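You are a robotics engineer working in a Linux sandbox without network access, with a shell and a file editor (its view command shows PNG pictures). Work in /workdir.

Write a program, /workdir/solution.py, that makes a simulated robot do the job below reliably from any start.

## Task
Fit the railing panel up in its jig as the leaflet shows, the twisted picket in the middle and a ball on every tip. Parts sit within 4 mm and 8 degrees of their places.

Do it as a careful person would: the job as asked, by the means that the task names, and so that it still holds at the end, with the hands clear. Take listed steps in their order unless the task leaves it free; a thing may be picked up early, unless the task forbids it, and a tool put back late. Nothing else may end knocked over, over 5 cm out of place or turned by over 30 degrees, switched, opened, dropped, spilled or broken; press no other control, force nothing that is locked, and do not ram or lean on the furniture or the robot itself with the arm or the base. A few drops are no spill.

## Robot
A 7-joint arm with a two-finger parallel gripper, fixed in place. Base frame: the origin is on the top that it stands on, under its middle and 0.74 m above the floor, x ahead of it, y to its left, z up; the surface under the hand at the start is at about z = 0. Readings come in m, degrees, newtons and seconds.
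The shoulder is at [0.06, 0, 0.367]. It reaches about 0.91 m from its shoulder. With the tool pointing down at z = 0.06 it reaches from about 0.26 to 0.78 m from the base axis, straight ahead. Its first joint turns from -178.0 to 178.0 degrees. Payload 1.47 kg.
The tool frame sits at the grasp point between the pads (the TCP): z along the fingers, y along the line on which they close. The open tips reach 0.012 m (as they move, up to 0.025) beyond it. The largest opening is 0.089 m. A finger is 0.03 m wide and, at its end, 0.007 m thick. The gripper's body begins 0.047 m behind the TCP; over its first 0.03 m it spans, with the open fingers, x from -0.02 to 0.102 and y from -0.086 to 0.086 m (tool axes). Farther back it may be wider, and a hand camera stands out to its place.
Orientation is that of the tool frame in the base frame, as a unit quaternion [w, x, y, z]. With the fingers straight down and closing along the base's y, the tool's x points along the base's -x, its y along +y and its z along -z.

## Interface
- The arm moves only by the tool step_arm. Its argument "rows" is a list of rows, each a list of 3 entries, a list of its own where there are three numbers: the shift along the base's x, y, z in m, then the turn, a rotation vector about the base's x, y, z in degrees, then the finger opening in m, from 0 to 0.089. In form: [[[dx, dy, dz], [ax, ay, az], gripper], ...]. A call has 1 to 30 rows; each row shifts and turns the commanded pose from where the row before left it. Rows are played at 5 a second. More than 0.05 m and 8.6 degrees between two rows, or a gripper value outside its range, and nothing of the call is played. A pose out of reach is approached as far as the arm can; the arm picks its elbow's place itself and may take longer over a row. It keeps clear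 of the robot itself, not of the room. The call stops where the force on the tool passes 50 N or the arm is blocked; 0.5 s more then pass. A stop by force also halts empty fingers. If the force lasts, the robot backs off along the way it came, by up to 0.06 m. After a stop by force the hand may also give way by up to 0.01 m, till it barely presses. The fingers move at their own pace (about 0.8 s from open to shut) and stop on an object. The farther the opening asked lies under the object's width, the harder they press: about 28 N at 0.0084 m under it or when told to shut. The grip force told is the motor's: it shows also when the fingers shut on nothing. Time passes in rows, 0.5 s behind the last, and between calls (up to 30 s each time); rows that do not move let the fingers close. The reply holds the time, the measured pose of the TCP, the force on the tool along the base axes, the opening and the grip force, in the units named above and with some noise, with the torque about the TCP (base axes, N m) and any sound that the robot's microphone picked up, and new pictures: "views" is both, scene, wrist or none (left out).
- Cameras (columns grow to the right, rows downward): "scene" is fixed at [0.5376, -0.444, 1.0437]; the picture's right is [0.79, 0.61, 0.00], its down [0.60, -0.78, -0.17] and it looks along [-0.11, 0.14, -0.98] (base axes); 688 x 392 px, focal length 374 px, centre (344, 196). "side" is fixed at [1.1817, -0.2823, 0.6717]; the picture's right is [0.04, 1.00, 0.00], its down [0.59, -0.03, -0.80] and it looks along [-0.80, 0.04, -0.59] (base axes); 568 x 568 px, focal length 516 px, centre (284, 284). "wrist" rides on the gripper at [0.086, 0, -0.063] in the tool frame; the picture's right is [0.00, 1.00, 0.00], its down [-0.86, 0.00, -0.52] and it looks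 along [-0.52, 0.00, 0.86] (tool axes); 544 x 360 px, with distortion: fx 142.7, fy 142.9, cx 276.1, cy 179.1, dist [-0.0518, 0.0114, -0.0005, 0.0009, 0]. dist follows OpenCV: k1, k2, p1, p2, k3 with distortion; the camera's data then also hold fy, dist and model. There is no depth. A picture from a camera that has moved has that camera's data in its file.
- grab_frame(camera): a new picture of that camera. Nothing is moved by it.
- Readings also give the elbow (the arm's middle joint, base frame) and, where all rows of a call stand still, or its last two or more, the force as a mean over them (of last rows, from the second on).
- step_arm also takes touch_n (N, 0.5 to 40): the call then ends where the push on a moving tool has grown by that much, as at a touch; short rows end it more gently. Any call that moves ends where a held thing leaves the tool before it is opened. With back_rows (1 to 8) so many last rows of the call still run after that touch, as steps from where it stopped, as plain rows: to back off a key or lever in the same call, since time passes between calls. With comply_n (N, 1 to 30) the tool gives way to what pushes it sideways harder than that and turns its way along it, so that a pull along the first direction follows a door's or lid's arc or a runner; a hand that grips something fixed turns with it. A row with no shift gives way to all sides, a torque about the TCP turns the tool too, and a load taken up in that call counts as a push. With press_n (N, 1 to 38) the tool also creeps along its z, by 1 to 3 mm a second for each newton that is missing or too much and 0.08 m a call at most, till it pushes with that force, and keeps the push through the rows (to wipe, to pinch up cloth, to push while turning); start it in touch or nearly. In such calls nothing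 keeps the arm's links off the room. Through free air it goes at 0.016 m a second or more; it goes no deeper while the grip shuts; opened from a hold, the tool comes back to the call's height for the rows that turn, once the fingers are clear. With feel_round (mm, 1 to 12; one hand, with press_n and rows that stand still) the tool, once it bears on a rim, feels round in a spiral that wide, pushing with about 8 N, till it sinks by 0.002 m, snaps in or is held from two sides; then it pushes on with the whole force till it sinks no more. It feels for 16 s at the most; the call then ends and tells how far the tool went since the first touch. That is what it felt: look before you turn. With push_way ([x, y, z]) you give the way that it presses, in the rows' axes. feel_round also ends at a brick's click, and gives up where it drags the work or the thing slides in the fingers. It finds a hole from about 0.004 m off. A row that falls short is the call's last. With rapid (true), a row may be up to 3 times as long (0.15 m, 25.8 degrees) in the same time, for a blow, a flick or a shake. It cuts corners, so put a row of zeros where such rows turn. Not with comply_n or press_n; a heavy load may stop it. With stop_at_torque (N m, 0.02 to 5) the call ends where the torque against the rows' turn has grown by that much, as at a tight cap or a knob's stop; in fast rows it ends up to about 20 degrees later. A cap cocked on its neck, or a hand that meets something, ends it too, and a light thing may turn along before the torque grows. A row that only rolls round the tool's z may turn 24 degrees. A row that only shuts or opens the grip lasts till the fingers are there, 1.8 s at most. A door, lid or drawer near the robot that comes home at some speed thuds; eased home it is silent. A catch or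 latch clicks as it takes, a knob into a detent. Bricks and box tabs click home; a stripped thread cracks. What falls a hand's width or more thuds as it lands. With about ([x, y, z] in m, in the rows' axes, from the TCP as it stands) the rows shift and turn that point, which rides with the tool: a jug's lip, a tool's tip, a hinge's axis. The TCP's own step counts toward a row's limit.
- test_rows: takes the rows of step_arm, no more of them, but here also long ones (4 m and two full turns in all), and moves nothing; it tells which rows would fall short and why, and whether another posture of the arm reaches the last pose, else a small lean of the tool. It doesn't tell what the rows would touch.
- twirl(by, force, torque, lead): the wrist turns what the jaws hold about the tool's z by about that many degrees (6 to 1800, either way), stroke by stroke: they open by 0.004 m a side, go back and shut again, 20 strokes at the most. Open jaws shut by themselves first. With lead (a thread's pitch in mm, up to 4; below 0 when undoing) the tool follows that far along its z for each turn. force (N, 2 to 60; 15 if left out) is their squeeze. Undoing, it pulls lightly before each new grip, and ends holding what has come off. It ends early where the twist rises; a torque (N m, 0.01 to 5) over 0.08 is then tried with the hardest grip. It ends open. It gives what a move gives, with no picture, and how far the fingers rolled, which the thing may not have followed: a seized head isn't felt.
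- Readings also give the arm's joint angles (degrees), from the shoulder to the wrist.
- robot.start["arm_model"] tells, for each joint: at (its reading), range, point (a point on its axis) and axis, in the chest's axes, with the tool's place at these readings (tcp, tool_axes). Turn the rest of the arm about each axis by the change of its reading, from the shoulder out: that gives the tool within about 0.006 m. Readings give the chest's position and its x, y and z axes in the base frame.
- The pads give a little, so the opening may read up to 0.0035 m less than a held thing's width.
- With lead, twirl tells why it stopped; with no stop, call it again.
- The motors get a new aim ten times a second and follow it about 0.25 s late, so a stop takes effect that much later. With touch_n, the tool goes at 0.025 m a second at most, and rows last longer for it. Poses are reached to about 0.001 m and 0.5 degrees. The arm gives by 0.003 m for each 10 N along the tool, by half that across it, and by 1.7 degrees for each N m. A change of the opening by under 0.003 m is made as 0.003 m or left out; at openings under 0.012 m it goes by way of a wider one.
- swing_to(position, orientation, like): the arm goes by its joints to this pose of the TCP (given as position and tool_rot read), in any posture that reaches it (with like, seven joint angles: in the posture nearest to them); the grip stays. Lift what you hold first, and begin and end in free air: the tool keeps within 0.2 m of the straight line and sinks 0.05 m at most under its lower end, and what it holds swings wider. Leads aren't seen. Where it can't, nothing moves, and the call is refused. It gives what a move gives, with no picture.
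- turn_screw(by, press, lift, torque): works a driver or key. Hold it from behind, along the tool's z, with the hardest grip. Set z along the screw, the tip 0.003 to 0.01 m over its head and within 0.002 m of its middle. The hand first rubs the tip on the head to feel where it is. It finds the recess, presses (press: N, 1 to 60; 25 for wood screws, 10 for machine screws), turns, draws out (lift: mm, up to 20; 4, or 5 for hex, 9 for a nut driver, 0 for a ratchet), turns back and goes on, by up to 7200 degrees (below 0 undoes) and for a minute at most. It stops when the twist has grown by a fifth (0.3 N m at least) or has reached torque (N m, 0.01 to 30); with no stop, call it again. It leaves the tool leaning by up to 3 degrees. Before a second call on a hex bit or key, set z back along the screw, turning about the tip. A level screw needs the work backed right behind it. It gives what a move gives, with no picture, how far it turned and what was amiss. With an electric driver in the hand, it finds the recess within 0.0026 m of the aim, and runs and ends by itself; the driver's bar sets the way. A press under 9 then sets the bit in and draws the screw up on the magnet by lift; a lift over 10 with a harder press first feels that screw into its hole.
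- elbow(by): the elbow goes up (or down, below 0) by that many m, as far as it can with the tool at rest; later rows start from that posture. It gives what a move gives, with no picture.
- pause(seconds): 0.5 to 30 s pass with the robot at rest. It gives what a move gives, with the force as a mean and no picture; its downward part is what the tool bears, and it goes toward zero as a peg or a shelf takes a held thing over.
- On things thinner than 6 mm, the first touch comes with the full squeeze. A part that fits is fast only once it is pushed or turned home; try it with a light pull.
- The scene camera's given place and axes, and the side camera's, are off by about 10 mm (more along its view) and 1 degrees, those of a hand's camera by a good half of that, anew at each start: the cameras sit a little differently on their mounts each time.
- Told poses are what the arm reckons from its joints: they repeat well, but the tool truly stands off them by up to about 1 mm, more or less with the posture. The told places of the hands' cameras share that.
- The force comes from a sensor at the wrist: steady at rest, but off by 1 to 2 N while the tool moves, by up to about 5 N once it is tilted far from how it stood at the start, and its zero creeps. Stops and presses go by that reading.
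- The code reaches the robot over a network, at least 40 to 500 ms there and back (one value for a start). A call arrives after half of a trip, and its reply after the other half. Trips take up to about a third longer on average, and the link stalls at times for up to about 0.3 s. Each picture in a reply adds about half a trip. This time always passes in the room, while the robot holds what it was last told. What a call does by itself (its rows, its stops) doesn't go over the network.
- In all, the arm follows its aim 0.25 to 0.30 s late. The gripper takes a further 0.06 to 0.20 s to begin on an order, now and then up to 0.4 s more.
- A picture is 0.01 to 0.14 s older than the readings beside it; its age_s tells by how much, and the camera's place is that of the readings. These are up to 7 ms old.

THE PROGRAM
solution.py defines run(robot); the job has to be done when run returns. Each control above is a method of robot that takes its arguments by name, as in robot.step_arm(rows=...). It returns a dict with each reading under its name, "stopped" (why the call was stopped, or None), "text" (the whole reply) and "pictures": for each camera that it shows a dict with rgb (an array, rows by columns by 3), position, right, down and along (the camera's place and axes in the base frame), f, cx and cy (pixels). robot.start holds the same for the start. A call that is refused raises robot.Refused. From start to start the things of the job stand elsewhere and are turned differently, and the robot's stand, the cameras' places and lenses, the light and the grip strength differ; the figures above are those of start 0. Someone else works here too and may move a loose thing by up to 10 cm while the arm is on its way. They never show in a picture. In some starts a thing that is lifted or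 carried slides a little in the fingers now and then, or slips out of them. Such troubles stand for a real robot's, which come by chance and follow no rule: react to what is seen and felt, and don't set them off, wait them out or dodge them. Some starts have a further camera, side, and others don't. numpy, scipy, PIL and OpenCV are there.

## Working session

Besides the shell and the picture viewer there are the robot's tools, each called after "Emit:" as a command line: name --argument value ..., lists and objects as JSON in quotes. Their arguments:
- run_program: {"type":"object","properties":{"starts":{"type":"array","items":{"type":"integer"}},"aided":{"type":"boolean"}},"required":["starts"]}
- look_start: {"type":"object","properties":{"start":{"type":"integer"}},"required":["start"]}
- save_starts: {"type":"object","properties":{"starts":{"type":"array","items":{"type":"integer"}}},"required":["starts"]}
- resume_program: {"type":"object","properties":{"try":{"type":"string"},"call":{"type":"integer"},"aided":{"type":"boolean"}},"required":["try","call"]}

Start 0 reads:
time: 0.0
position: [0.2658, -0.4399, 0.3596]
tool_rot: [0.0, 0.0, 1.0, 0.0]
wrist_force: [0.0, 0.0, 0.0]
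wrist_torque: [0.0, 0.0, 0.0]
grip_width: 0.0888
finger_force: 0.2
joint angles: [-65.4, 2.0, 0.5, 109.2, 0.0, 68.8, 115.1]
elbow: [0.0861, -0.0571, 0.658]
chest position: [-0.0002, -0.0002, 0.3671]
chest axes: [[1.0, 0.0, 0.0], [0.0, 1.0, 0.0], [0.0, 0.0, 1.0]]
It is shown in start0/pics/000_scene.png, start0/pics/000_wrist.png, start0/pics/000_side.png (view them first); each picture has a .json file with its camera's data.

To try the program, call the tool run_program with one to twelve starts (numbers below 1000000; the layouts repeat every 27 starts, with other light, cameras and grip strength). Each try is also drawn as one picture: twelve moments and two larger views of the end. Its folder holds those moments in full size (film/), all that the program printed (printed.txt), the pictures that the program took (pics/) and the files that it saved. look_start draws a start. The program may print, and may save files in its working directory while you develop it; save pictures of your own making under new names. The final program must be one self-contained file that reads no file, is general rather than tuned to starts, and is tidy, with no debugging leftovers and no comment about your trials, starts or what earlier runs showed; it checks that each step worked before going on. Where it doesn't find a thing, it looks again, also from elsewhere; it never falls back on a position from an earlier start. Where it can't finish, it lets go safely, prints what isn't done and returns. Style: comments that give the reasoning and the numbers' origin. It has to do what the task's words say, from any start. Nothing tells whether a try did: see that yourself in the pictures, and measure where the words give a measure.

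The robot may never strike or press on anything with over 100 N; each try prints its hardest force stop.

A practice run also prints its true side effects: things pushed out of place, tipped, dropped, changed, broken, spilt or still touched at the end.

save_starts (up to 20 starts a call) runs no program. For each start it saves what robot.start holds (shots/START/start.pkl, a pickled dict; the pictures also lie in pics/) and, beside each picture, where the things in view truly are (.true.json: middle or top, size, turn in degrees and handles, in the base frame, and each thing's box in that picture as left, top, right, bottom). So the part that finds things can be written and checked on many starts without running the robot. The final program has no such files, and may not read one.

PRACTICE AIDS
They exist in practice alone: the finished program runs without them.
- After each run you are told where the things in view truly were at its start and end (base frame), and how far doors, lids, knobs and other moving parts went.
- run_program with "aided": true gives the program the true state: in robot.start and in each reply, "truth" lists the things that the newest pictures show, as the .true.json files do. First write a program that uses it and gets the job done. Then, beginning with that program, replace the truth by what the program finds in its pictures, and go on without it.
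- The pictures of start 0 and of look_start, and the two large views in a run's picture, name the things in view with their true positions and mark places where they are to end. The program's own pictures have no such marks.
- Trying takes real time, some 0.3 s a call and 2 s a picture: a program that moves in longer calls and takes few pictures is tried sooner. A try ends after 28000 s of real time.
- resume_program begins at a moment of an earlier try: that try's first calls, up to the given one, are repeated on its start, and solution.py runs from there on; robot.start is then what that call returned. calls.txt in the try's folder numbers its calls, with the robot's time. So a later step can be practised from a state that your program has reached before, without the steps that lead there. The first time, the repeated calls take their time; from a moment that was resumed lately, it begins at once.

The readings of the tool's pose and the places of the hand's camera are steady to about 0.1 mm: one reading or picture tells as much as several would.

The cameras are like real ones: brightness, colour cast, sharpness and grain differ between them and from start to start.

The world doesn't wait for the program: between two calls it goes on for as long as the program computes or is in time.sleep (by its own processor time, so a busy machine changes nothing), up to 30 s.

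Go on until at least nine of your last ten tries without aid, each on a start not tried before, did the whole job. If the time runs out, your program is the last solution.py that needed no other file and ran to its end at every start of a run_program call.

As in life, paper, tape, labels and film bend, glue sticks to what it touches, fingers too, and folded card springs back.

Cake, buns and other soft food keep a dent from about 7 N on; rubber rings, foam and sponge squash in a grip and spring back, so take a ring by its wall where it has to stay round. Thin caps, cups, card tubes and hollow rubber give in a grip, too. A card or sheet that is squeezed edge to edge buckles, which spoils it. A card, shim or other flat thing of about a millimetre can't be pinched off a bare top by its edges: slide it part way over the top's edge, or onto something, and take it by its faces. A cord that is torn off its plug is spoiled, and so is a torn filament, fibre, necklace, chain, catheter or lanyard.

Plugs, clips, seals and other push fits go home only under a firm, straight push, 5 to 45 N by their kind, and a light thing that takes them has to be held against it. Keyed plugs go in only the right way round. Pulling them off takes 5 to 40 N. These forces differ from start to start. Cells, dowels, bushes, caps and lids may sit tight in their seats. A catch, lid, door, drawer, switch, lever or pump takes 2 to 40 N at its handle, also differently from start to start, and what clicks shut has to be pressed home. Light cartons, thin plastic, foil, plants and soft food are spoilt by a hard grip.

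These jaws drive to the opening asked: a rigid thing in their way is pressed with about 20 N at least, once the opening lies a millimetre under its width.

```bash
cd /workdir; ls -laR . | head -50; cat start0/pics/*.json; nproc; python3 -c "import cv2, scipy, numpy; print(cv2.__version__, scipy.__version__, numpy.__version__)"
```

```text
.:
total 16
drwxr-xr-x  4 agent agent 4096 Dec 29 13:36 .
drwxr-xr-x 22 root  root  4096 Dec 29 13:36 ..
drwxr-xr-x  2 agent agent 4096 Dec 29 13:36 pics
drwxr-xr-x  3 agent agent 4096 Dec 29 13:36 start0

./pics:
total 8
drwxr-xr-x 2 agent agent 4096 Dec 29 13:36 .
drwxr-xr-x 4 agent agent 4096 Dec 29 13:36 ..

./start0:
total 12
drwxr-xr-x 3 agent agent 4096 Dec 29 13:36 .
drwxr-xr-x 4 agent agent 4096 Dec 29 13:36 ..
drwxr-xr-x 2 agent agent 4096 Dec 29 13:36 pics

./start0/pics:
total 1200
drwxr-xr-x 2 agent agent   4096 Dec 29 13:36 .
drwxr-xr-x 3 agent agent   4096 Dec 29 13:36 ..
-rw-r--r-- 1 agent agent    196 Jan  1  1970 000_scene.json
-rw-r--r-- 1 agent agent 450160 Jan  1  1970 000_scene.png
-rw-r--r-- 1 agent agent    197 Jan  1  1970 000_side.json
-rw-r--r-- 1 agent agent 480233 Jan  1  1970 000_side.png
-rw-r--r-- 1 agent agent    272 Jan  1  1970 000_wrist.json
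-rw-r--r-- 1 agent agent 272700 Jan  1  1970 000_wrist.png
{"position": [0.5376, -0.444, 1.0437], "right": [0.7904, 0.6126, 0.0], "down": [0.6031, -0.7782, -0.175], "along": [-0.1072, 0.1383, -0.9846], "f": 374.5, "cx": 344.0, "cy": 196.0, "age_s": 0.028}{"position": [1.1817, -0.2823, 0.6717], "right": [0.0446, 0.999, 0.0], "down": [0.5939, -0.0265, -0.8041], "along": [-0.8033, 0.0358, -0.5945], "f": 516.2, "cx": 284.0, "cy": 284.0, "age_s": 0.019}{"position": [0.1804, -0.4406, 0.4214], "right": [0.0003, 1.0, 0.0002], "down": [0.8556, -0.0004, 0.5178], "along": [0.5178, 0.0, -0.8556], "f": 142.7, "cx": 276.1, "cy": 179.1, "fy": 142.9, "dist": [-0.0518, 0.0114, -0.0005, 0.0009, 0], "model": "radial", "age_s": 0.024}2
4.12.0 1.16.1 2.3.5
```

View /workdir/start0/pics/000_scene.png

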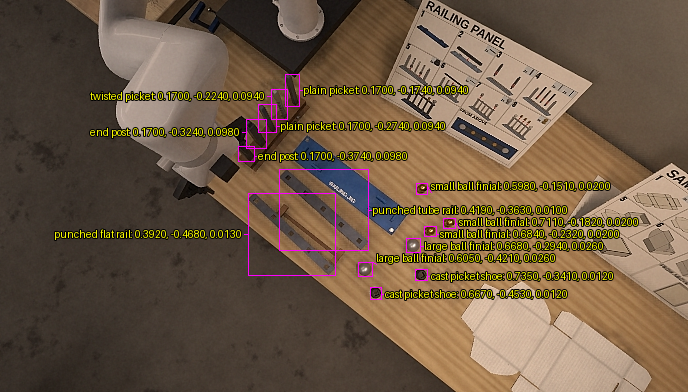

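View /workdir/start0/pics/000_wrist.png

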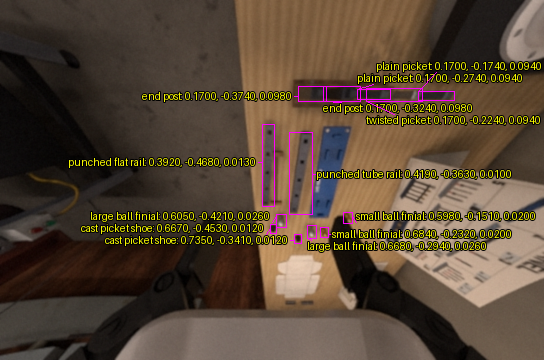

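View /workdir/start0/pics/000_side.png

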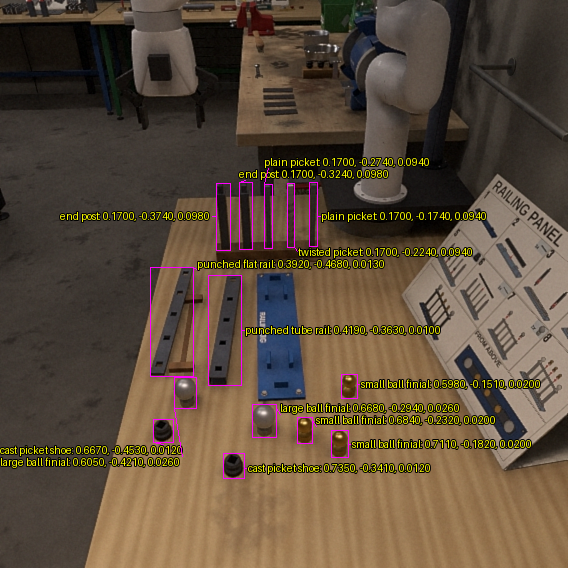

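Emit:
save_starts --starts '[0,1,2,3,4,5,6,7,8,9,10,11,12,13,14,15,16,17,18,19]'

```text
shots/0: start.pkl, pics/000_scene.true.json, pics/000_wrist.true.json, pics/000_side.true.json
shots/1: start.pkl, pics/000_scene.true.json, pics/000_wrist.true.json, pics/000_side.true.json
shots/2: start.pkl, pics/000_scene.true.json, pics/000_wrist.true.json, pics/000_side.true.json
shots/3: start.pkl, pics/000_scene.true.json, pics/000_wrist.true.json, pics/000_side.true.json
shots/4: start.pkl, pics/000_scene.true.json, pics/000_wrist.true.json, pics/000_side.true.json
shots/5: start.pkl, pics/000_scene.true.json, pics/000_wrist.true.json, pics/000_side.true.json
shots/6: start.pkl, pics/000_scene.true.json, pics/000_wrist.true.json, pics/000_side.true.json
shots/7: start.pkl, pics/000_scene.true.json, pics/000_wrist.true.json, pics/000_side.true.json
shots/8: start.pkl, pics/000_scene.true.json, pics/000_wrist.true.json, pics/000_side.true.json
shots/9: start.pkl, pics/000_scene.true.json, pics/000_wrist.true.json, pics/000_side.true.json
shots/10: start.pkl, pics/000_scene.true.json, pics/000_wrist.true.json, pics/000_side.true.json
shots/11: start.pkl, pics/000_scene.true.json, pics/000_wrist.true.json, pics/000_side.true.json
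shots/12: start.pkl, pics/000_scene.true.json, pics/000_wrist.true.json, pics/000_side.true.json
shots/13: start.pkl, pics/000_scene.true.json, pics/000_wrist.true.json, pics/000_side.true.json
shots/14: start.pkl, pics/000_scene.true.json, pics/000_wrist.true.json, pics/000_side.true.json
shots/15: start.pkl, pics/000_scene.true.json, pics/000_wrist.true.json, pics/000_side.true.json
shots/16: start.pkl, pics/000_scene.true.json, pics/000_wrist.true.json, pics/000_side.true.json
shots/17: start.pkl, pics/000_scene.true.json, pics/000_wrist.true.json, pics/000_side.true.json
shots/18: start.pkl, pics/000_scene.true.json, pics/000_wrist.true.json, pics/000_side.true.json
shots/19: start.pkl, pics/000_scene.true.json, pics/000_wrist.true.json, pics/000_side.true.json
```

Emit:
look_start --start 1

```text
time: 0.0
position: [0.1044, -0.4273, 0.3607]
tool_rot: [0.0, 0.001, 1.0, 0.001]
wrist_force: [0.0, 0.0, 0.0]
wrist_torque: [0.0, 0.0, 0.0]
grip_width: 0.0887
finger_force: 0.1
joint angles: [-87.3, -8.8, 3.0, 120.8, 0.6, 68.0, 95.5]
elbow: [0.063, -0.007, 0.6648]
chest position: [0.0001, -0.0001, 0.3668]
chest axes: [[1.0, -0.0002, 0.0], [0.0002, 1.0, 0.0], [0.0, 0.0, 1.0]]
pictures: runs/002_start1/pics/000_scene.png, runs/002_start1/pics/000_wrist.png, runs/002_start1/pics/000_side.png
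```

```bash
cd /workdir; ls shots/0 shots/0/pics; cat shots/0/pics/000_scene.true.json; echo; python3 -c "
import pickle
d=pickle.load(open('shots/0/start.pkl','rb'))
for k,v in d.items():
    if k!='pictures': print(k,':',v)
for k,v in d['pictures'].items():
    print(k,{a:(b if a!='rgb' else b.shape) for a,b in v.items()})
"
```

```text
shots/0:
pics
start.pkl

shots/0/pics:
000_scene.json
000_scene.png
000_scene.true.json
000_side.json
000_side.png
000_side.true.json
000_wrist.json
000_wrist.png
000_wrist.true.json
{"time_s": 0.0, "things": [{"name": "punched tube rail", "centre": [0.419, -0.363, 0.01], "size": [0.3, 0.03, 0.02], "yaw": -4.0, "tilt": 0, "foot_top_z": [0.0, 0.02], "box": [279, 169, 368, 250]}, {"name": "punched flat rail", "centre": [0.392, -0.468, 0.013], "size": [0.3, 0.025, 0.008], "yaw": -5.0, "tilt": 3, "foot_top_z": [0.0, 0.026], "box": [248, 193, 335, 275]}, {"name": "end post", "centre": [0.17, -0.374, 0.098], "size": [0.02, 0.02, 0.18], "yaw": 0.0, "tilt": 0, "foot_top_z": [0.008, 0.188], "box": [238, 146, 254, 161]}, {"name": "end post", "centre": [0.17, -0.324, 0.098], "size": [0.02, 0.02, 0.18], "yaw": 0.0, "tilt": 0, "foot_top_z": [0.008, 0.188], "box": [246, 119, 266, 148]}, {"name": "plain picket", "centre": [0.17, -0.274, 0.094], "size": [0.012, 0.012, 0.18], "yaw": 0.0, "tilt": 0, "foot_top_z": [0.004, 0.184], "box": [258, 104, 276, 132]}, {"name": "twisted picket", "centre": [0.17, -0.224, 0.094], "size": [0.016, 0.016, 0.18], "yaw": 0.0, "tilt": 0, "foot_top_z": [0.004, 0.184], "box": [271, 89, 287, 119]}, {"name": "plain picket", "centre": [0.17, -0.174, 0.094], "size": [0.012, 0.012, 0.18], "yaw": 0.0, "tilt": 0, "foot_top_z": [0.004, 0.184], "box": [285, 74, 299, 106]}, {"name": "cast picket shoe", "centre": [0.667, -0.453, 0.012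], "size": [0.029, 0.029, 0.023], "yaw": -28.0, "tilt": 0, "foot_top_z": [0.0, 0.023], "box": [370, 287, 381, 299]}, {"name": "cast picket shoe", "centre": [0.735, -0.341, 0.012], "size": [0.029, 0.029, 0.023], "yaw": -26.0, "tilt": 0, "foot_top_z": [0.0, 0.023], "box": [415, 269, 427, 280]}, {"name": "large ball finial", "centre": [0.668, -0.294, 0.026], "size": [0.036, 0.036, 0.052], "yaw": 10.0, "tilt": 0, "foot_top_z": [0.0, 0.052], "box": [406, 238, 420, 252]}, {"name": "small ball finial", "centre": [0.598, -0.151, 0.02], "size": [0.024, 0.024, 0.041], "yaw": 35.0, "tilt": 0, "foot_top_z": [0.0, 0.041], "box": [416, 183, 427, 194]}, {"name": "small ball finial", "centre": [0.684, -0.232, 0.02], "size": [0.024, 0.024, 0.041], "yaw": 11.0, "tilt": 0, "foot_top_z": [0.0, 0.041], "box": [424, 226, 436, 236]}, {"name": "small ball finial", "centre": [0.711, -0.182, 0.02], "size": [0.024, 0.024, 0.041], "yaw": 14.0, "tilt": 0, "foot_top_z": [0.0, 0.041], "box": [443, 218, 455, 228]}, {"name": "large ball finial", "centre": [0.605, -0.421, 0.026], "size": [0.036, 0.036, 0.052], "yaw": 6.0, "tilt": 0, "foot_top_z": [0.0, 0.052], "box": [358, 262, 372, 276]}]}
stopped : None
text : time: 0.0
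position: [0.2658, -0.4399, 0.3596]
tool_rot: [0.0, 0.0, 1.0, 0.0]
wrist_force: [0.0, 0.0, 0.0]
wrist_torque: [0.0, 0.0, 0.0]
grip_width: 0.0888
finger_force: 0.2
joint angles: [-65.4, 2.0, 0.5, 109.2, 0.0, 68.8, 115.1]
elbow: [0.0861, -0.0571, 0.658]
chest position: [-0.0002, -0.0002, 0.3671]
chest axes: [[1.0, 0.0, 0.0], [0.0, 1.0, 0.0], [0.0, 0.0, 1.0]]
time : 0.0
position : [0.2658, -0.4399, 0.3596]
tool_rot : [0.0, 0.0, 1.0, 0.0]
wrist_force : [0.0, 0.0, 0.0]
wrist_torque : [0.0, 0.0, 0.0]
grip_width : 0.0888
finger_force : 0.2
joint angles : [-65.4, 2.0, 0.5, 109.2, 0.0, 68.8, 115.1]
elbow : [0.0861, -0.0571, 0.658]
chest position : [-0.0002, -0.0002, 0.3671]
chest axes : [[1.0, 0.0, 0.0], [0.0, 1.0, 0.0], [0.0, 0.0, 1.0]]
arm_model : {'at': [-65.43, 1.95, 0.51, 109.23, -0.02, 68.82, 115.07], 'range': [[-175.0, 175.0], [-116.0, 118.0], [-175.0, 175.0], [-3.0, 181.0], [-175.0, 175.0], [-95.0, 178.0], [-175.0, 175.0]], 'point': [[0.06, 0.0, 0.0], [0.06, 0.0, 0.0], [0.0642, -0.0091, 0.2929], [0.0864, -0.0566, 0.2911], [0.2337, -0.3712, 0.2396], [0.2337, -0.3712, 0.2396], [0.2659, -0.44, 0.1426]], 'axis': [[0.0, 0.0, 1.0], [0.9094, 0.4158, 0.0], [0.0142, -0.031, 0.9994], [0.9057, 0.424, 0.0003], [0.3954, -0.8444, -0.3614], [0.9056, 0.4241, 0.0], [-0.0001, 0.0, -1.0]], 'slides': [False, False, False, False, False, False, False], 'tcp': [0.2659, -0.44, -0.0072], 'tool_axes': [[-1.0, -0.0004, 0.0001], [-0.0004, 1.0, 0.0], [-0.0001, 0.0, -1.0]]}
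scene {'position': array([ 0.5376, -0.444 ,  1.0437]), 'right': array([0.7904, 0.6126, 0.    ]), 'down': array([ 0.6031, -0.7782, -0.175 ]), 'along': array([-0.1072,  0.1383, -0.9846]), 'f': 374.5, 'cx': 344.0, 'cy': 196.0, 'age_s': 0.028, 'rgb': (392, 688, 3)}
wrist {'position': array([ 0.1804, -0.4406,  0.4214]), 'right': array([3.e-04, 1.e+00, 2.e-04]), 'down': array([ 8.556e-01, -4.000e-04,  5.178e-01]), 'along': array([ 0.5178,  0.    , -0.8556]), 'f': 142.7, 'cx': 276.1, 'cy': 179.1, 'fy': 142.9, 'dist': array([-0.0518,  0.0114, -0.0005,  0.0009,  0.    ]), 'model': 'radial', 'age_s': 0.024, 'rgb': (360, 544, 3)}
side {'position': array([ 1.1817, -0.2823,  0.6717]), 'right': array([0.0446, 0.999 , 0.    ]), 'down': array([ 0.5939, -0.0265, -0.8041]), 'along': array([-0.8033,  0.0358, -0.5945]), 'f': 516.2, 'cx': 284.0, 'cy': 284.0, 'age_s': 0.019, 'rgb': (568, 568, 3)}
```

View /workdir/runs/002_start1/pics/000_scene.png

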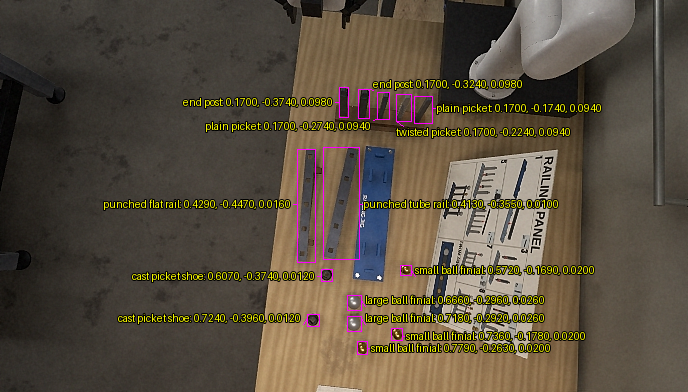

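View /workdir/runs/002_start1/pics/000_side.png

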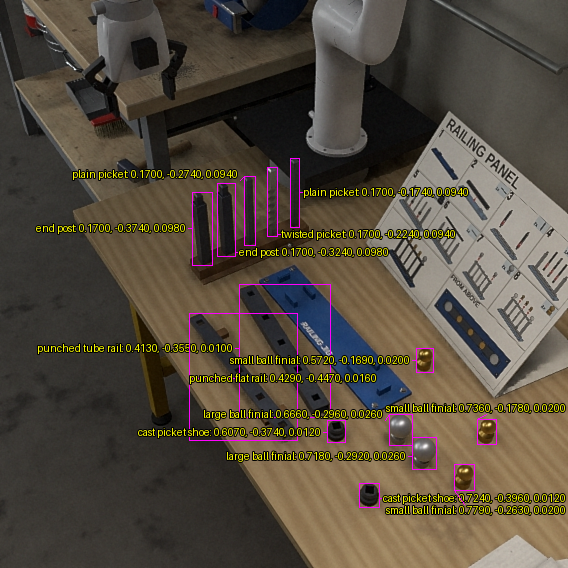

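```bash
cd /workdir; mkdir -p dev v; cat > dev/lay.py <<'E'
import json,glob,pickle,sys
for s in range(27):
    try: d=pickle.load(open(f'shots/{s}/start.pkl','rb'))
    except: continue
    T={}
    for c in ['scene','side','wrist']:
        try: t=json.load(open(f'shots/{s}/pics/000_{c}.true.json'))['things']
        except: continue
        for x in t: T[(x['name'],tuple(x['centre']))]=x
    print('---',s,d['position'],list(d['pictures']), d['pictures']['scene']['position'],d['pictures']['scene']['f'],d['pictures']['scene']['rgb'].shape, d['pictures']['wrist']['f'],d['pictures']['wrist']['rgb'].shape, d['chest position'])
    print('; '.join(f"{k[0].replace('punched ','').replace(' finial','').replace('cast picket ','')} {x['centre']} y{x['yaw']} t{x['tilt']}" for k,x in sorted(T.items())))
E
python3 dev/lay.py | cut -c1-900 | head -24
python3 -c "
import cv2
a=cv2.imread('shots/0/pics/000_side.png'); cv2.imwrite('v/a.png',cv2.resize(a[160:500,130:568],None,fx=3,fy=3,interpolation=cv2.INTER_CUBIC))
a=cv2.imread('shots/1/pics/000_side.png'); cv2.imwrite('v/b.png',cv2.resize(a[100:520,160:568],None,fx=3,fy=3,interpolation=cv2.INTER_CUBIC))
"
```

```text
--- 0 [0.2658, -0.4399, 0.3596] ['scene', 'wrist', 'side'] [ 0.5376 -0.444   1.0437] 374.5 (392, 688, 3) 142.7 (360, 544, 3) [-0.0002, -0.0002, 0.3671]
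shoe [0.667, -0.453, 0.012] y-28.0 t0; shoe [0.735, -0.341, 0.012] y-26.0 t0; end post [0.17, -0.374, 0.098] y0.0 t0; end post [0.17, -0.324, 0.098] y0.0 t0; large ball [0.605, -0.421, 0.026] y6.0 t0; large ball [0.668, -0.294, 0.026] y10.0 t0; plain picket [0.17, -0.274, 0.094] y0.0 t0; plain picket [0.17, -0.174, 0.094] y0.0 t0; flat rail [0.392, -0.468, 0.013] y-5.0 t3; tube rail [0.419, -0.363, 0.01] y-4.0 t0; small ball [0.598, -0.151, 0.02] y35.0 t0; small ball [0.684, -0.232, 0.02] y11.0 t0; small ball [0.711, -0.182, 0.02] y14.0 t0; twisted picket [0.17, -0.224, 0.094] y0.0 t0
--- 1 [0.1044, -0.4273, 0.3607] ['scene', 'wrist', 'side'] [ 0.5201 -0.3323  1.0326] 381.3 (392, 688, 3) 142.7 (360, 544, 3) [0.0001, -0.0001, 0.3668]
shoe [0.607, -0.374, 0.012] y-21.0 t0; shoe [0.724, -0.396, 0.012] y-39.0 t0; end post [0.17, -0.374, 0.098] y0.0 t0; end post [0.17, -0.324, 0.098] y0.0 t0; large ball [0.666, -0.296, 0.026] y1.0 t0; large ball [0.718, -0.292, 0.026] y1.0 t0; plain picket [0.17, -0.274, 0.094] y0.0 t0; plain picket [0.17, -0.174, 0.094] y0.0 t0; flat rail [0.429, -0.447, 0.016] y2.0 t0; tube rail [0.413, -0.355, 0.01] y-6.0 t0; small ball [0.572, -0.169, 0.02] y23.0 t0; small ball [0.736, -0.178, 0.02] y20.0 t0; small ball [0.779, -0.263, 0.02] y13.0 t0; twisted picket [0.17, -0.224, 0.094] y0.0 t0
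--- 2 [0.3173, -0.2955, 0.3462] ['scene', 'wrist', 'side'] [ 0.4055 -0.8233  1.2753] 538.5 (392, 688, 3) 142.7 (360, 544, 3) [-0.0, -0.0, 0.3671]
shoe [0.636, -0.373, 0.012] y22.0 t0; shoe [0.724, -0.399, 0.012] y-6.0 t0; end post [0.17, -0.374, 0.098] y0.0 t0; end post [0.17, -0.324, 0.098] y0.0 t0; large ball [0.587, -0.172, 0.026] y-11.0 t0; large ball [0.698, -0.315, 0.026] y-15.0 t0; leaflet [0.509, -0.005, 0.133] y0.0 t0; plain picket [0.17, -0.274, 0.094] y0.0 t0; plain picket [0.17, -0.174, 0.094] y0.0 t0; flat rail [0.465, -0.486, 0.004] y-2.0 t0; tube rail [0.435, -0.349, 0.01] y4.0 t0; small ball [0.652, -0.165, 0.02] y7.0 t0; small ball [0.704, -0.251, 0.02] y-1.0 t0; small ball [0.769, -0.282, 0.02] y24.0 t0; twisted picket [0.17, -0.224, 0.094] y0.0 t0
--- 3 [0.3338, -0.3926, 0.3592] ['scene', 'wrist', 'side'] [ 0.448  -0.6833  1.3586] 538.5 (392, 688, 3) 142.7 (360, 544, 3) [-0.0002, 0.0001, 0.3669]
shoe [0.572, -0.409, 0.012] y3.0 t0; shoe [0.631, -0.461, 0.012] y8.0 t0; end post [0.17, -0.374, 0.098] y0.0 t0; end post [0.17, -0.324, 0.098] y0.0 t0; large ball [0.674, -0.305, 0.026] y9.0 t0; large ball [0.747, -0.302, 0.026] y0.0 t0; plain picket [0.17, -0.274, 0.094] y0.0 t0; plain picket [0.17, -0.174, 0.094] y0.0 t0; flat rail [0.346, -0.471, 0.011] y-4.0 t39; tube rail [0.386, -0.377, 0.01] y-3.0 t0; small ball [0.563, -0.114, 0.02] y-14.0 t0; small ball [0.616, -0.169, 0.02] y-17.0 t0; small ball [0.752, -0.193, 0.02] y7.0 t0; twisted picket [0.17, -0.224, 0.094] y0.0 t0
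--- 4 [0.172, -0.3935, 0.2856] ['scene', 'wrist', 'side'] [ 0.5741 -0.6536  0.9976] 448.7 (392, 688, 3) 142.7 (360, 544, 3) [-0.0001, 0.0002, 0.367]
shoe [0.657, -0.447, 0.012] y0.0 t0; shoe [0.678, -0.385, 0.012] y32.0 t0; end post [0.17, -0.374, 0.098] y0.0 t0; end post [0.17, -0.324, 0.098] y0.0 t0; large ball [0.649, -0.294, 0.026] y7.0 t0; large ball [0.772, -0.179, 0.026] y1.0 t0; plain picket [0.17, -0.274, 0.094] y0.0 t0; plain picket [0.17, -0.174, 0.094] y0.0 t0; flat rail [0.465, -0.454, 0.016] y-4.0 t0; tube rail [0.452, -0.367, 0.01] y3.0 t0; small ball [0.672, -0.19, 0.02] y-24.0 t0; small ball [0.706, -0.317, 0.02] y-27.0 t0; small ball [0.773, -0.239, 0.02] y-12.0 t0; twisted picket [0.17, -0.224, 0.094] y0.0 t0
--- 5 [0.2945, -0.2813, 0.3402] ['scene', 'wrist', 'side'] [ 0.4189 -0.5869  0.988 ] 426.9 (392, 688, 3) 142.7 (360, 544, 3) [0.0, 0.0001, 0.367]
shoe [0.662, -0.37, 0.012] y-13.0 t0; shoe [0.786, -0.294, 0.012] y-26.0 t0; end post [0.17, -0.374, 0.098] y0.0 t0; end post [0.17, -0.324, 0.098] y0.0 t0; large ball [0.606, -0.371, 0.026] y-1.0 t0; large ball [0.655, -0.423, 0.026] y1.0 t0; plain picket [0.17, -0.274, 0.094] y0.0 t0; plain picket [0.17, -0.174, 0.094] y0.0 t0; flat rail [0.39, -0.48, 0.004] y2.0 t0; tube rail [0.41, -0.357, 0.01] y-1.0 t0; small ball [0.625, -0.062, 0.02] y-5.0 t0; small ball [0.668, -0.116, 0.02] y-1.0 t0; small ball [0.677, -0.301, 0.02] y-2.0 t0; twisted picket [0.17, -0.224, 0.094] y0.0 t0
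--- 6 [0.4275, -0.1769, 0.3057] ['scene', 'wrist', 'side'] [ 0.8207 -0.6051  1.3082] 533.8 (392, 688, 3) 142.7 (360, 544, 3) [0.0001, -0.0, 0.367]
shoe [0.682, -0.427, 0.012] y-31.0 t0; shoe [0.736, -0.406, 0.012] y-16.0 t0; end post [0.17, -0.374, 0.098] y0.0 t0; end post [0.17, -0.324, 0.098] y0.0 t0; large ball [0.664, -0.323, 0.026] y-5.0 t0; large ball [0.725, -0.319, 0.026] y-3.0 t0; leaflet [0.561, 0.069, 0.133] y7.0 t0; plain picket [0.17, -0.274, 0.094] y0.0 t0; plain picket [0.17, -0.174, 0.094] y0.0 t0; flat rail [0.305, -0.431, 0.015] y0.0 t4; tube rail [0.406, -0.363, 0.01] y-9.0 t0; small ball [0.582, -0.118, 0.02] y33.0 t0; small ball [0.602, -0.187, 0.02] y-2.0 t0; small ball [0.767, -0.244, 0.02] y-2.0 t0; twisted picket [0.17, -0.224, 0.094] y0.0 t0
--- 7 [0.2785, -0.3712, 0.2973] ['scene', 'wrist', 'side'] [ 0.4818 -0.1549  1.0388] 380.1 (392, 688, 3) 142.7 (360, 544, 3) [0.0, 0.0001, 0.367]
shoe [0.578, -0.387, 0.012] y-5.0 t0; shoe [0.646, -0.235, 0.012] y17.0 t0; end post [0.17, -0.374, 0.098] y0.0 t0; end post [0.17, -0.324, 0.098] y0.0 t0; large ball [0.664, -0.288, 0.026] y2.0 t0; large ball [0.762, -0.296, 0.026] y-35.0 t0; plain picket [0.17, -0.274, 0.094] y0.0 t0; plain picket [0.17, -0.174, 0.094] y0.0 t0; flat rail [0.512, -0.455, 0.016] y0.0 t3; tube rail [0.385, -0.352, 0.01] y-9.0 t0; small ball [0.601, -0.336, 0.02] y-10.0 t0; small ball [0.66, -0.182, 0.02] y37.0 t0; small ball [0.761, -0.152, 0.02] y16.0 t0; twisted picket [0.17, -0.224, 0.094] y0.0 t0
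--- 8 [0.2397, -0.4731, 0.3006] ['scene', 'wrist', 'side'] [ 0.6881 -0.5505  0.9934] 361.3 (392, 688, 3) 142.7 (360, 544, 3) [-0.0001, -0.0001, 0.367]
shoe [0.64, -0.452, 0.012] y30.0 t0; shoe [0.672, -0.363, 0.012] y-1.0 t0; end post [0.17, -0.374, 0.098] y0.0 t0; end post [0.17, -0.324, 0.098] y0.0 t0; large ball [0.665, -0.306, 0.026] y-21.0 t0; large ball [0.736, -0.293, 0.026] y27.0 t0; plain picket [0.17, -0.274, 0.094] y0.0 t0; plain picket [0.17, -0.174, 0.094] y0.0 t0; flat rail [0.434, -0.43, 0.016] y-2.0 t0; tube rail [0.437, -0.367, 0.01] y-3.0 t0; small ball [0.602, -0.172, 0.02] y-9.0 t0; small ball [0.646, -0.223, 0.02] y33.0 t0; small ball [0.713, -0.209, 0.02] y-6.0 t0; twisted picket [0.17, -0.224, 0.094] y0.0 t0
--- 9 [0.4366, 0.0302, 0.3379] ['scene', 'wrist', 'side'] [ 0.394  -0.4863  1.0803] 439.7 (392, 688, 3) 142.7 (360, 544, 3) [-0.0001, 0.0, 0.367]
shoe [0.589, -0.344, 0.012] y2.0 t0; shoe [0.741, -0.372, 0.012] y-11.0 t0; end post [0.17, -0.374, 0.098] y0.0 t0; end post [0.17, -0.324, 0.098] y0.0 t0; large ball [0.667, -0.302, 0.026] y-14.0 t0; large ball [0.775, -0.3, 0.026] y-12.0 t0; leaflet [0.468, 0.104, 0.133] y-20.0 t0; plain picket [0.17, -0.274, 0.094] y0.0 t0; plain picket [0.17, -0.174, 0.094] y0.0 t0; flat rail [0.505, -0.462, 0.015] y10.0 t4; tube rail [0.393, -0.36, 0.01] y-2.0 t0; small ball [0.632, -0.153, 0.02] y22.0 t0; small ball [0.678, -0.222, 0.02] y27.0 t0; small ball [0.702, -0.086, 0.02] y-4.0 t0; twisted picket [0.17, -0.224, 0.094] y0.0 t0
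--- 10 [0.4603, 0.0441, 0.3185] ['scene', 'wrist', 'side'] [ 0.5387 -0.3029  1.0313] 399.4 (392, 688, 3) 142.7 (360, 544, 3) [0.0001, -0.0, 0.3669]
shoe [0.673, -0.384, 0.012] y0.0 t0; shoe [0.742, -0.401, 0.012] y-34.0 t0; end post [0.17, -0.374, 0.098] y0.0 t0; end post [0.17, -0.324, 0.098] y0.0 t0; large ball [0.678, -0.294, 0.026] y1.0 t0; large ball [0.761, -0.315, 0.026] y-19.0 t0; leaflet [0.421, -0.033, 0.133] y13.0 t0; plain picket [0.17, -0.274, 0.094] y0.0 t0; plain picket [0.17, -0.174, 0.094] y0.0 t0; flat rail [0.472, -0.422, 0.016] y-4.0 t0; tube rail [0.427, -0.347, 0.01] y-4.0 t0; small ball [0.655, -0.213, 0.02] y0.0 t0; small ball [0.679, -0.137, 0.02] y0.0 t0; small ball [0.752, -0.178, 0.02] y-19.0 t0; twisted picket [0.17, -0.224, 0.094] y0.0 t0
--- 11 [0.5095, -0.1596, 0.2826] ['scene', 'wrist', 'side'] [ 0.5481 -0.5255  1.0266] 339.3 (392, 688, 3) 142.7 (360, 544, 3) [0.0002, 0.0, 0.367]
shoe [0.674, -0.386, 0.012] y-26.0 t0; shoe [0.791, -0.336, 0.012] y-2.0 t0; end post [0.17, -0.374, 0.098] y0.0 t0; end post [0.17, -0.324, 0.098] y0.0 t0; large ball [0.593, -0.413, 0.026] y-26.0 t0; large ball [0.726, -0.304, 0.026] y3.0 t0; leaflet [0.531, 0.12, 0.133] y2.0 t0; plain picket [0.17, -0.274, 0.094] y0.0 t0; plain picket [0.17, -0.174, 0.094] y0.0 t0; flat rail [0.387, -0.45, 0.013] y-17.0 t4; tube rail [0.402, -0.363, 0.01] y0.0 t0; small ball [0.582, -0.119, 0.02] y30.0 t0; small ball [0.647, -0.259, 0.02] y-9.0 t0; small ball [0.747, -0.172, 0.02] y29.0 t0; twisted picket [0.17, -0.224, 0.094] y0.0 t0
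```

View /workdir/v/a.png

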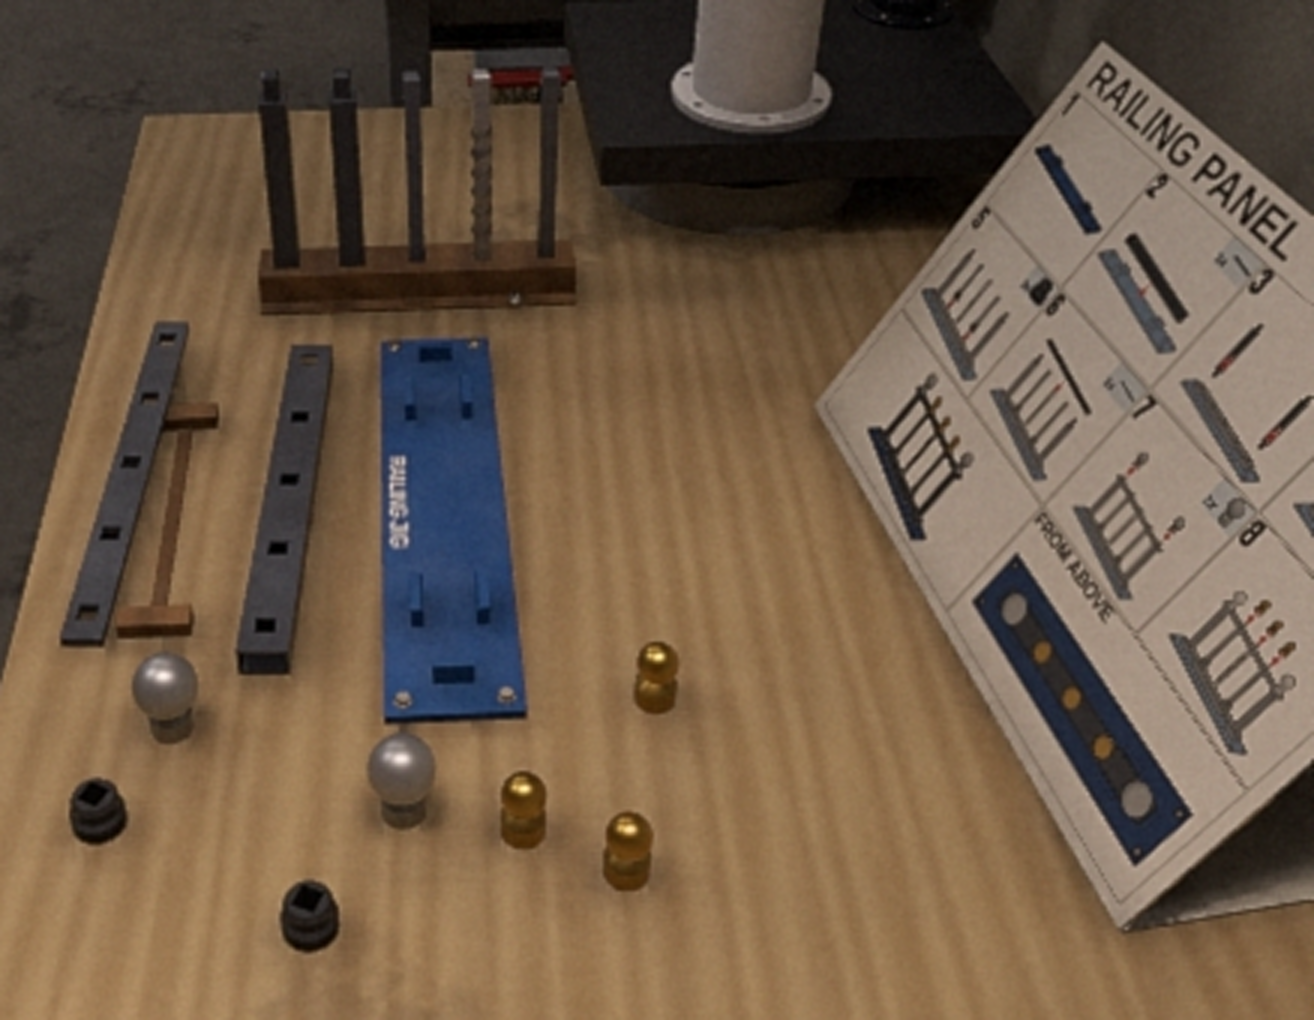

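View /workdir/v/b.png

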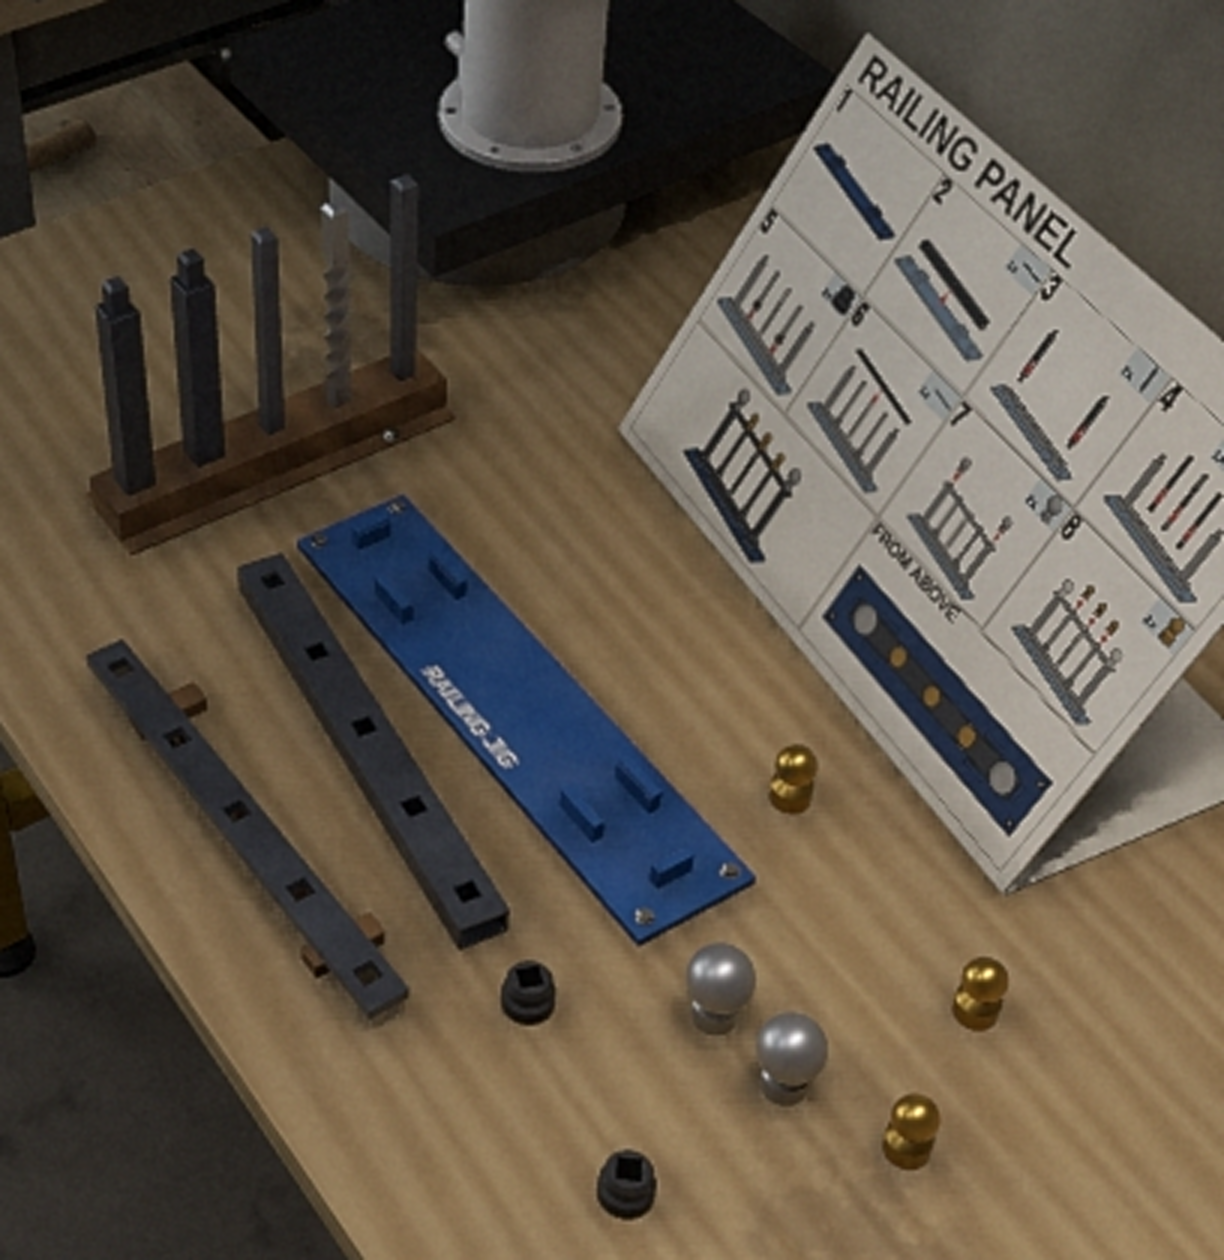

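Emit:
save_starts --starts '[20,21,22,23,24,25,26]'

```text
shots/20: start.pkl, pics/000_scene.true.json, pics/000_wrist.true.json, pics/000_side.true.json
shots/21: start.pkl, pics/000_scene.true.json, pics/000_wrist.true.json, pics/000_side.true.json
shots/22: start.pkl, pics/000_scene.true.json, pics/000_wrist.true.json, pics/000_side.true.json
shots/23: start.pkl, pics/000_scene.true.json, pics/000_wrist.true.json, pics/000_side.true.json
shots/24: start.pkl, pics/000_scene.true.json, pics/000_wrist.true.json, pics/000_side.true.json
shots/25: start.pkl, pics/000_scene.true.json, pics/000_wrist.true.json, pics/000_side.true.json
shots/26: start.pkl, pics/000_scene.true.json, pics/000_wrist.true.json, pics/000_side.true.json
```

```bash
cd /workdir; cat > dev/lay.py <<'E'
import json,glob,pickle,sys
for s in range(27):
    d=pickle.load(open(f'shots/{s}/start.pkl','rb'))
    T={}
    for c in ['scene','side','wrist']:
        try: t=json.load(open(f'shots/{s}/pics/000_{c}.true.json'))['things']
        except: continue
        for x in t: T[(x['name'],tuple(x['centre']))]=x
    ab={'punched flat rail':'F','punched tube rail':'T','cast picket shoe':'sh','large ball finial':'L','small ball finial':'s','leaflet':'leaf'}
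    print(s,d['position'],len(d['pictures']),' '.join(f"{ab.get(k[0],k[0][:3])}({x['centre'][0]*1000:.0f},{x['centre'][1]*1000:.0f}"+(f",{x['centre'][2]*1000:.0f},y{x['yaw']:.0f},t{x['tilt']})" if 'rail' in k[0] or x['tilt'] or 'leaf' in k[0] else ')') for k,x in sorted(T.items()) if not(('picket' in k[0] and 'shoe' not in k[0] or 'post' in k[0]) and abs(x['centre'][0]-.17)<1e-3)), ''.join(k[0][0] for k,x in sorted(T.items(),key=lambda a:a[0][1][1]) if ('picket' in k[0] and 'shoe' not in k[0] or 'post' in k[0])))
E
python3 dev/lay.py
python3 -c "
import cv2,numpy as np
for n,ss in enumerate([range(2,14),range(14,26)]):
    ims=[cv2.imread(f'shots/{s}/pics/000_scene.png') for s in ss]
    for i,s in zip(ims,ss): cv2.putText(i,str(s),(5,25),0,0.9,(0,255,255),2)
    cv2.imwrite(f'v/m{n}.png',np.vstack([np.hstack(ims[i:i+3]) for i in range(0,12,3)]))
"
```

```text
0 [0.2658, -0.4399, 0.3596] 3 sh(667,-453) sh(735,-341) L(605,-421) L(668,-294) F(392,-468,13,y-5,t3) T(419,-363,10,y-4,t0) s(598,-151) s(684,-232) s(711,-182) eeptp
1 [0.1044, -0.4273, 0.3607] 3 sh(607,-374) sh(724,-396) L(666,-296) L(718,-292) F(429,-447,16,y2,t0) T(413,-355,10,y-6,t0) s(572,-169) s(736,-178) s(779,-263) eeptp
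2 [0.3173, -0.2955, 0.3462] 3 sh(636,-373) sh(724,-399) L(587,-172) L(698,-315) leaf(509,-5,133,y0,t0) F(465,-486,4,y-2,t0) T(435,-349,10,y4,t0) s(652,-165) s(704,-251) s(769,-282) eeptp
3 [0.3338, -0.3926, 0.3592] 3 sh(572,-409) sh(631,-461) L(674,-305) L(747,-302) F(346,-471,11,y-4,t39) T(386,-377,10,y-3,t0) s(563,-114) s(616,-169) s(752,-193) eeptp
4 [0.172, -0.3935, 0.2856] 3 sh(657,-447) sh(678,-385) L(649,-294) L(772,-179) F(465,-454,16,y-4,t0) T(452,-367,10,y3,t0) s(672,-190) s(706,-317) s(773,-239) eeptp
5 [0.2945, -0.2813, 0.3402] 3 sh(662,-370) sh(786,-294) L(606,-371) L(655,-423) F(390,-480,4,y2,t0) T(410,-357,10,y-1,t0) s(625,-62) s(668,-116) s(677,-301) eeptp
6 [0.4275, -0.1769, 0.3057] 3 sh(682,-427) sh(736,-406) L(664,-323) L(725,-319) leaf(561,69,133,y7,t0) F(305,-431,15,y0,t4) T(406,-363,10,y-9,t0) s(582,-118) s(602,-187) s(767,-244) eeptp
7 [0.2785, -0.3712, 0.2973] 3 sh(578,-387) sh(646,-235) L(664,-288) L(762,-296) F(512,-455,16,y0,t3) T(385,-352,10,y-9,t0) s(601,-336) s(660,-182) s(761,-152) eeptp
8 [0.2397, -0.4731, 0.3006] 3 sh(640,-452) sh(672,-363) L(665,-306) L(736,-293) F(434,-430,16,y-2,t0) T(437,-367,10,y-3,t0) s(602,-172) s(646,-223) s(713,-209) eeptp
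9 [0.4366, 0.0302, 0.3379] 3 sh(589,-344) sh(741,-372) L(667,-302) L(775,-300) leaf(468,104,133,y-20,t0) F(505,-462,15,y10,t4) T(393,-360,10,y-2,t0) s(632,-153) s(678,-222) s(702,-86) eeptp
10 [0.4603, 0.0441, 0.3185] 3 sh(673,-384) sh(742,-401) L(678,-294) L(761,-315) leaf(421,-33,133,y13,t0) F(472,-422,16,y-4,t0) T(427,-347,10,y-4,t0) s(655,-213) s(679,-137) s(752,-178) eeptp
11 [0.5095, -0.1596, 0.2826] 3 sh(674,-386) sh(791,-336) L(593,-413) L(726,-304) leaf(531,120,133,y2,t0) F(387,-450,13,y-17,t4) T(402,-363,10,y0,t0) s(582,-119) s(647,-259) s(747,-172) eeptp
12 [0.1922, -0.3537, 0.3591] 3 sh(662,-330) sh(670,-390) L(602,-350) L(752,-291) F(432,-428,16,y4,t0) T(393,-342,10,y0,t0) s(647,-189) s(655,-255) s(707,-177) eeptp
13 [0.1344, -0.4056, 0.2821] 3 sh(610,-395) sh(718,-402) L(641,-176) L(671,-319) F(433,-460,16,y7,t0) T(394,-339,10,y-1,t0) s(541,-151) s(679,-115) s(755,-248) eeptp
14 [0.2309, -0.3811, 0.3663] 3 sh(667,-395) sh(799,-272) L(651,-302) L(735,-294) F(342,-471,11,y-4,t36) T(466,-395,10,y-6,t0) s(561,-114) s(630,-128) s(726,-206) eeptp
15 [0.2737, -0.293, 0.268] 3 sh(677,-395) sh(755,-344) L(671,-322) L(731,-287) F(405,-486,4,y3,t0) T(419,-362,10,y4,t0) s(597,-140) s(600,-333) s(667,-267) eeptp
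16 [0.3095, -0.1807, 0.2905] 3 sh(657,-263) sh(729,-462) L(666,-326) L(725,-318) leaf(489,120,133,y-4,t0) F(510,-473,11,y8,t37) T(437,-366,10,y5,t0) s(586,-126) s(634,-128) s(753,-129) eeptp
17 [0.1956, -0.435, 0.3374] 3 sh(715,-265) sh(741,-336) L(596,-369) L(666,-433) F(433,-434,16,y-1,t0) T(379,-368,10,y-7,t0) s(556,-190) s(672,-317) s(672,-193) eeptp
18 [0.1557, -0.4135, 0.2683] 3 sh(663,-383) sh(719,-397) L(643,-441) L(688,-317) F(435,-455,16,y5,t0) T(421,-374,10,y5,t0) s(586,-168) s(630,-325) s(647,-230) eeptp
19 [0.4229, 0.0382, 0.3101] 3 sh(659,-405) sh(683,-239) L(668,-310) L(777,-293) leaf(426,53,133,y0,t0) F(392,-451,16,y10,t0) T(401,-362,10,y-2,t0) s(592,-156) s(601,-368) s(735,-182) eeptp
20 [0.1756, -0.3158, 0.3446] 3 sh(646,-406) sh(773,-354) L(665,-311) L(736,-288) F(432,-404,4,y0,t0) T(456,-366,10,y0,t0) s(612,-157) s(685,-230) s(718,-182) eeptp
21 [0.4344, -0.1605, 0.3054] 3 sh(659,-357) sh(720,-484) L(665,-301) L(759,-307) leaf(383,141,133,y-1,t0) F(429,-418,16,y-2,t0) T(423,-348,10,y-1,t0) s(558,-150) s(720,-206) s(776,-234) eeptp
22 [0.482, -0.2296, 0.2663] 3 sh(638,-386) sh(759,-359) L(651,-308) L(782,-269) leaf(482,3,133,y3,t0) F(510,-445,15,y1,t3) T(419,-347,10,y-5,t0) s(562,-165) s(606,-156) s(695,-224) eeptp
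23 [0.4721, -0.0226, 0.3543] 3 sh(655,-365) sh(771,-364) L(671,-311) L(780,-294) F(518,-423,16,y2,t4) T(466,-340,10,y2,t0) s(636,-201) s(723,-224) s(829,-211,12,y61,t90) eeptp
24 [0.4482, 0.2902, 0.3112] 3 sh(277,742) sh(428,673) end(324,170) end(374,170) L(320,675) L(416,585) pla(174,170) pla(274,170) F(453,395,16,y95,t0) T(344,428,10,y91,t0) s(182,714) s(186,557) s(188,604) twi(224,170) eeptp
25 [0.4555, -0.0818, 0.3585] 3 sh(658,-371) sh(731,-374) L(673,-302) L(741,-323) leaf(488,96,133,y-17,t0) F(547,-444,15,y9,t4) T(465,-367,10,y4,t0) s(638,-148) s(676,-212) s(768,-215) eeptp
26 [0.1935, -0.4494, 0.305] 3 sh(617,-475) sh(623,-386) L(658,-308) L(720,-305) F(396,-476,4,y-1,t0) T(409,-348,10,y5,t0) s(571,-184) s(685,-86) s(729,-256) eeptp
```

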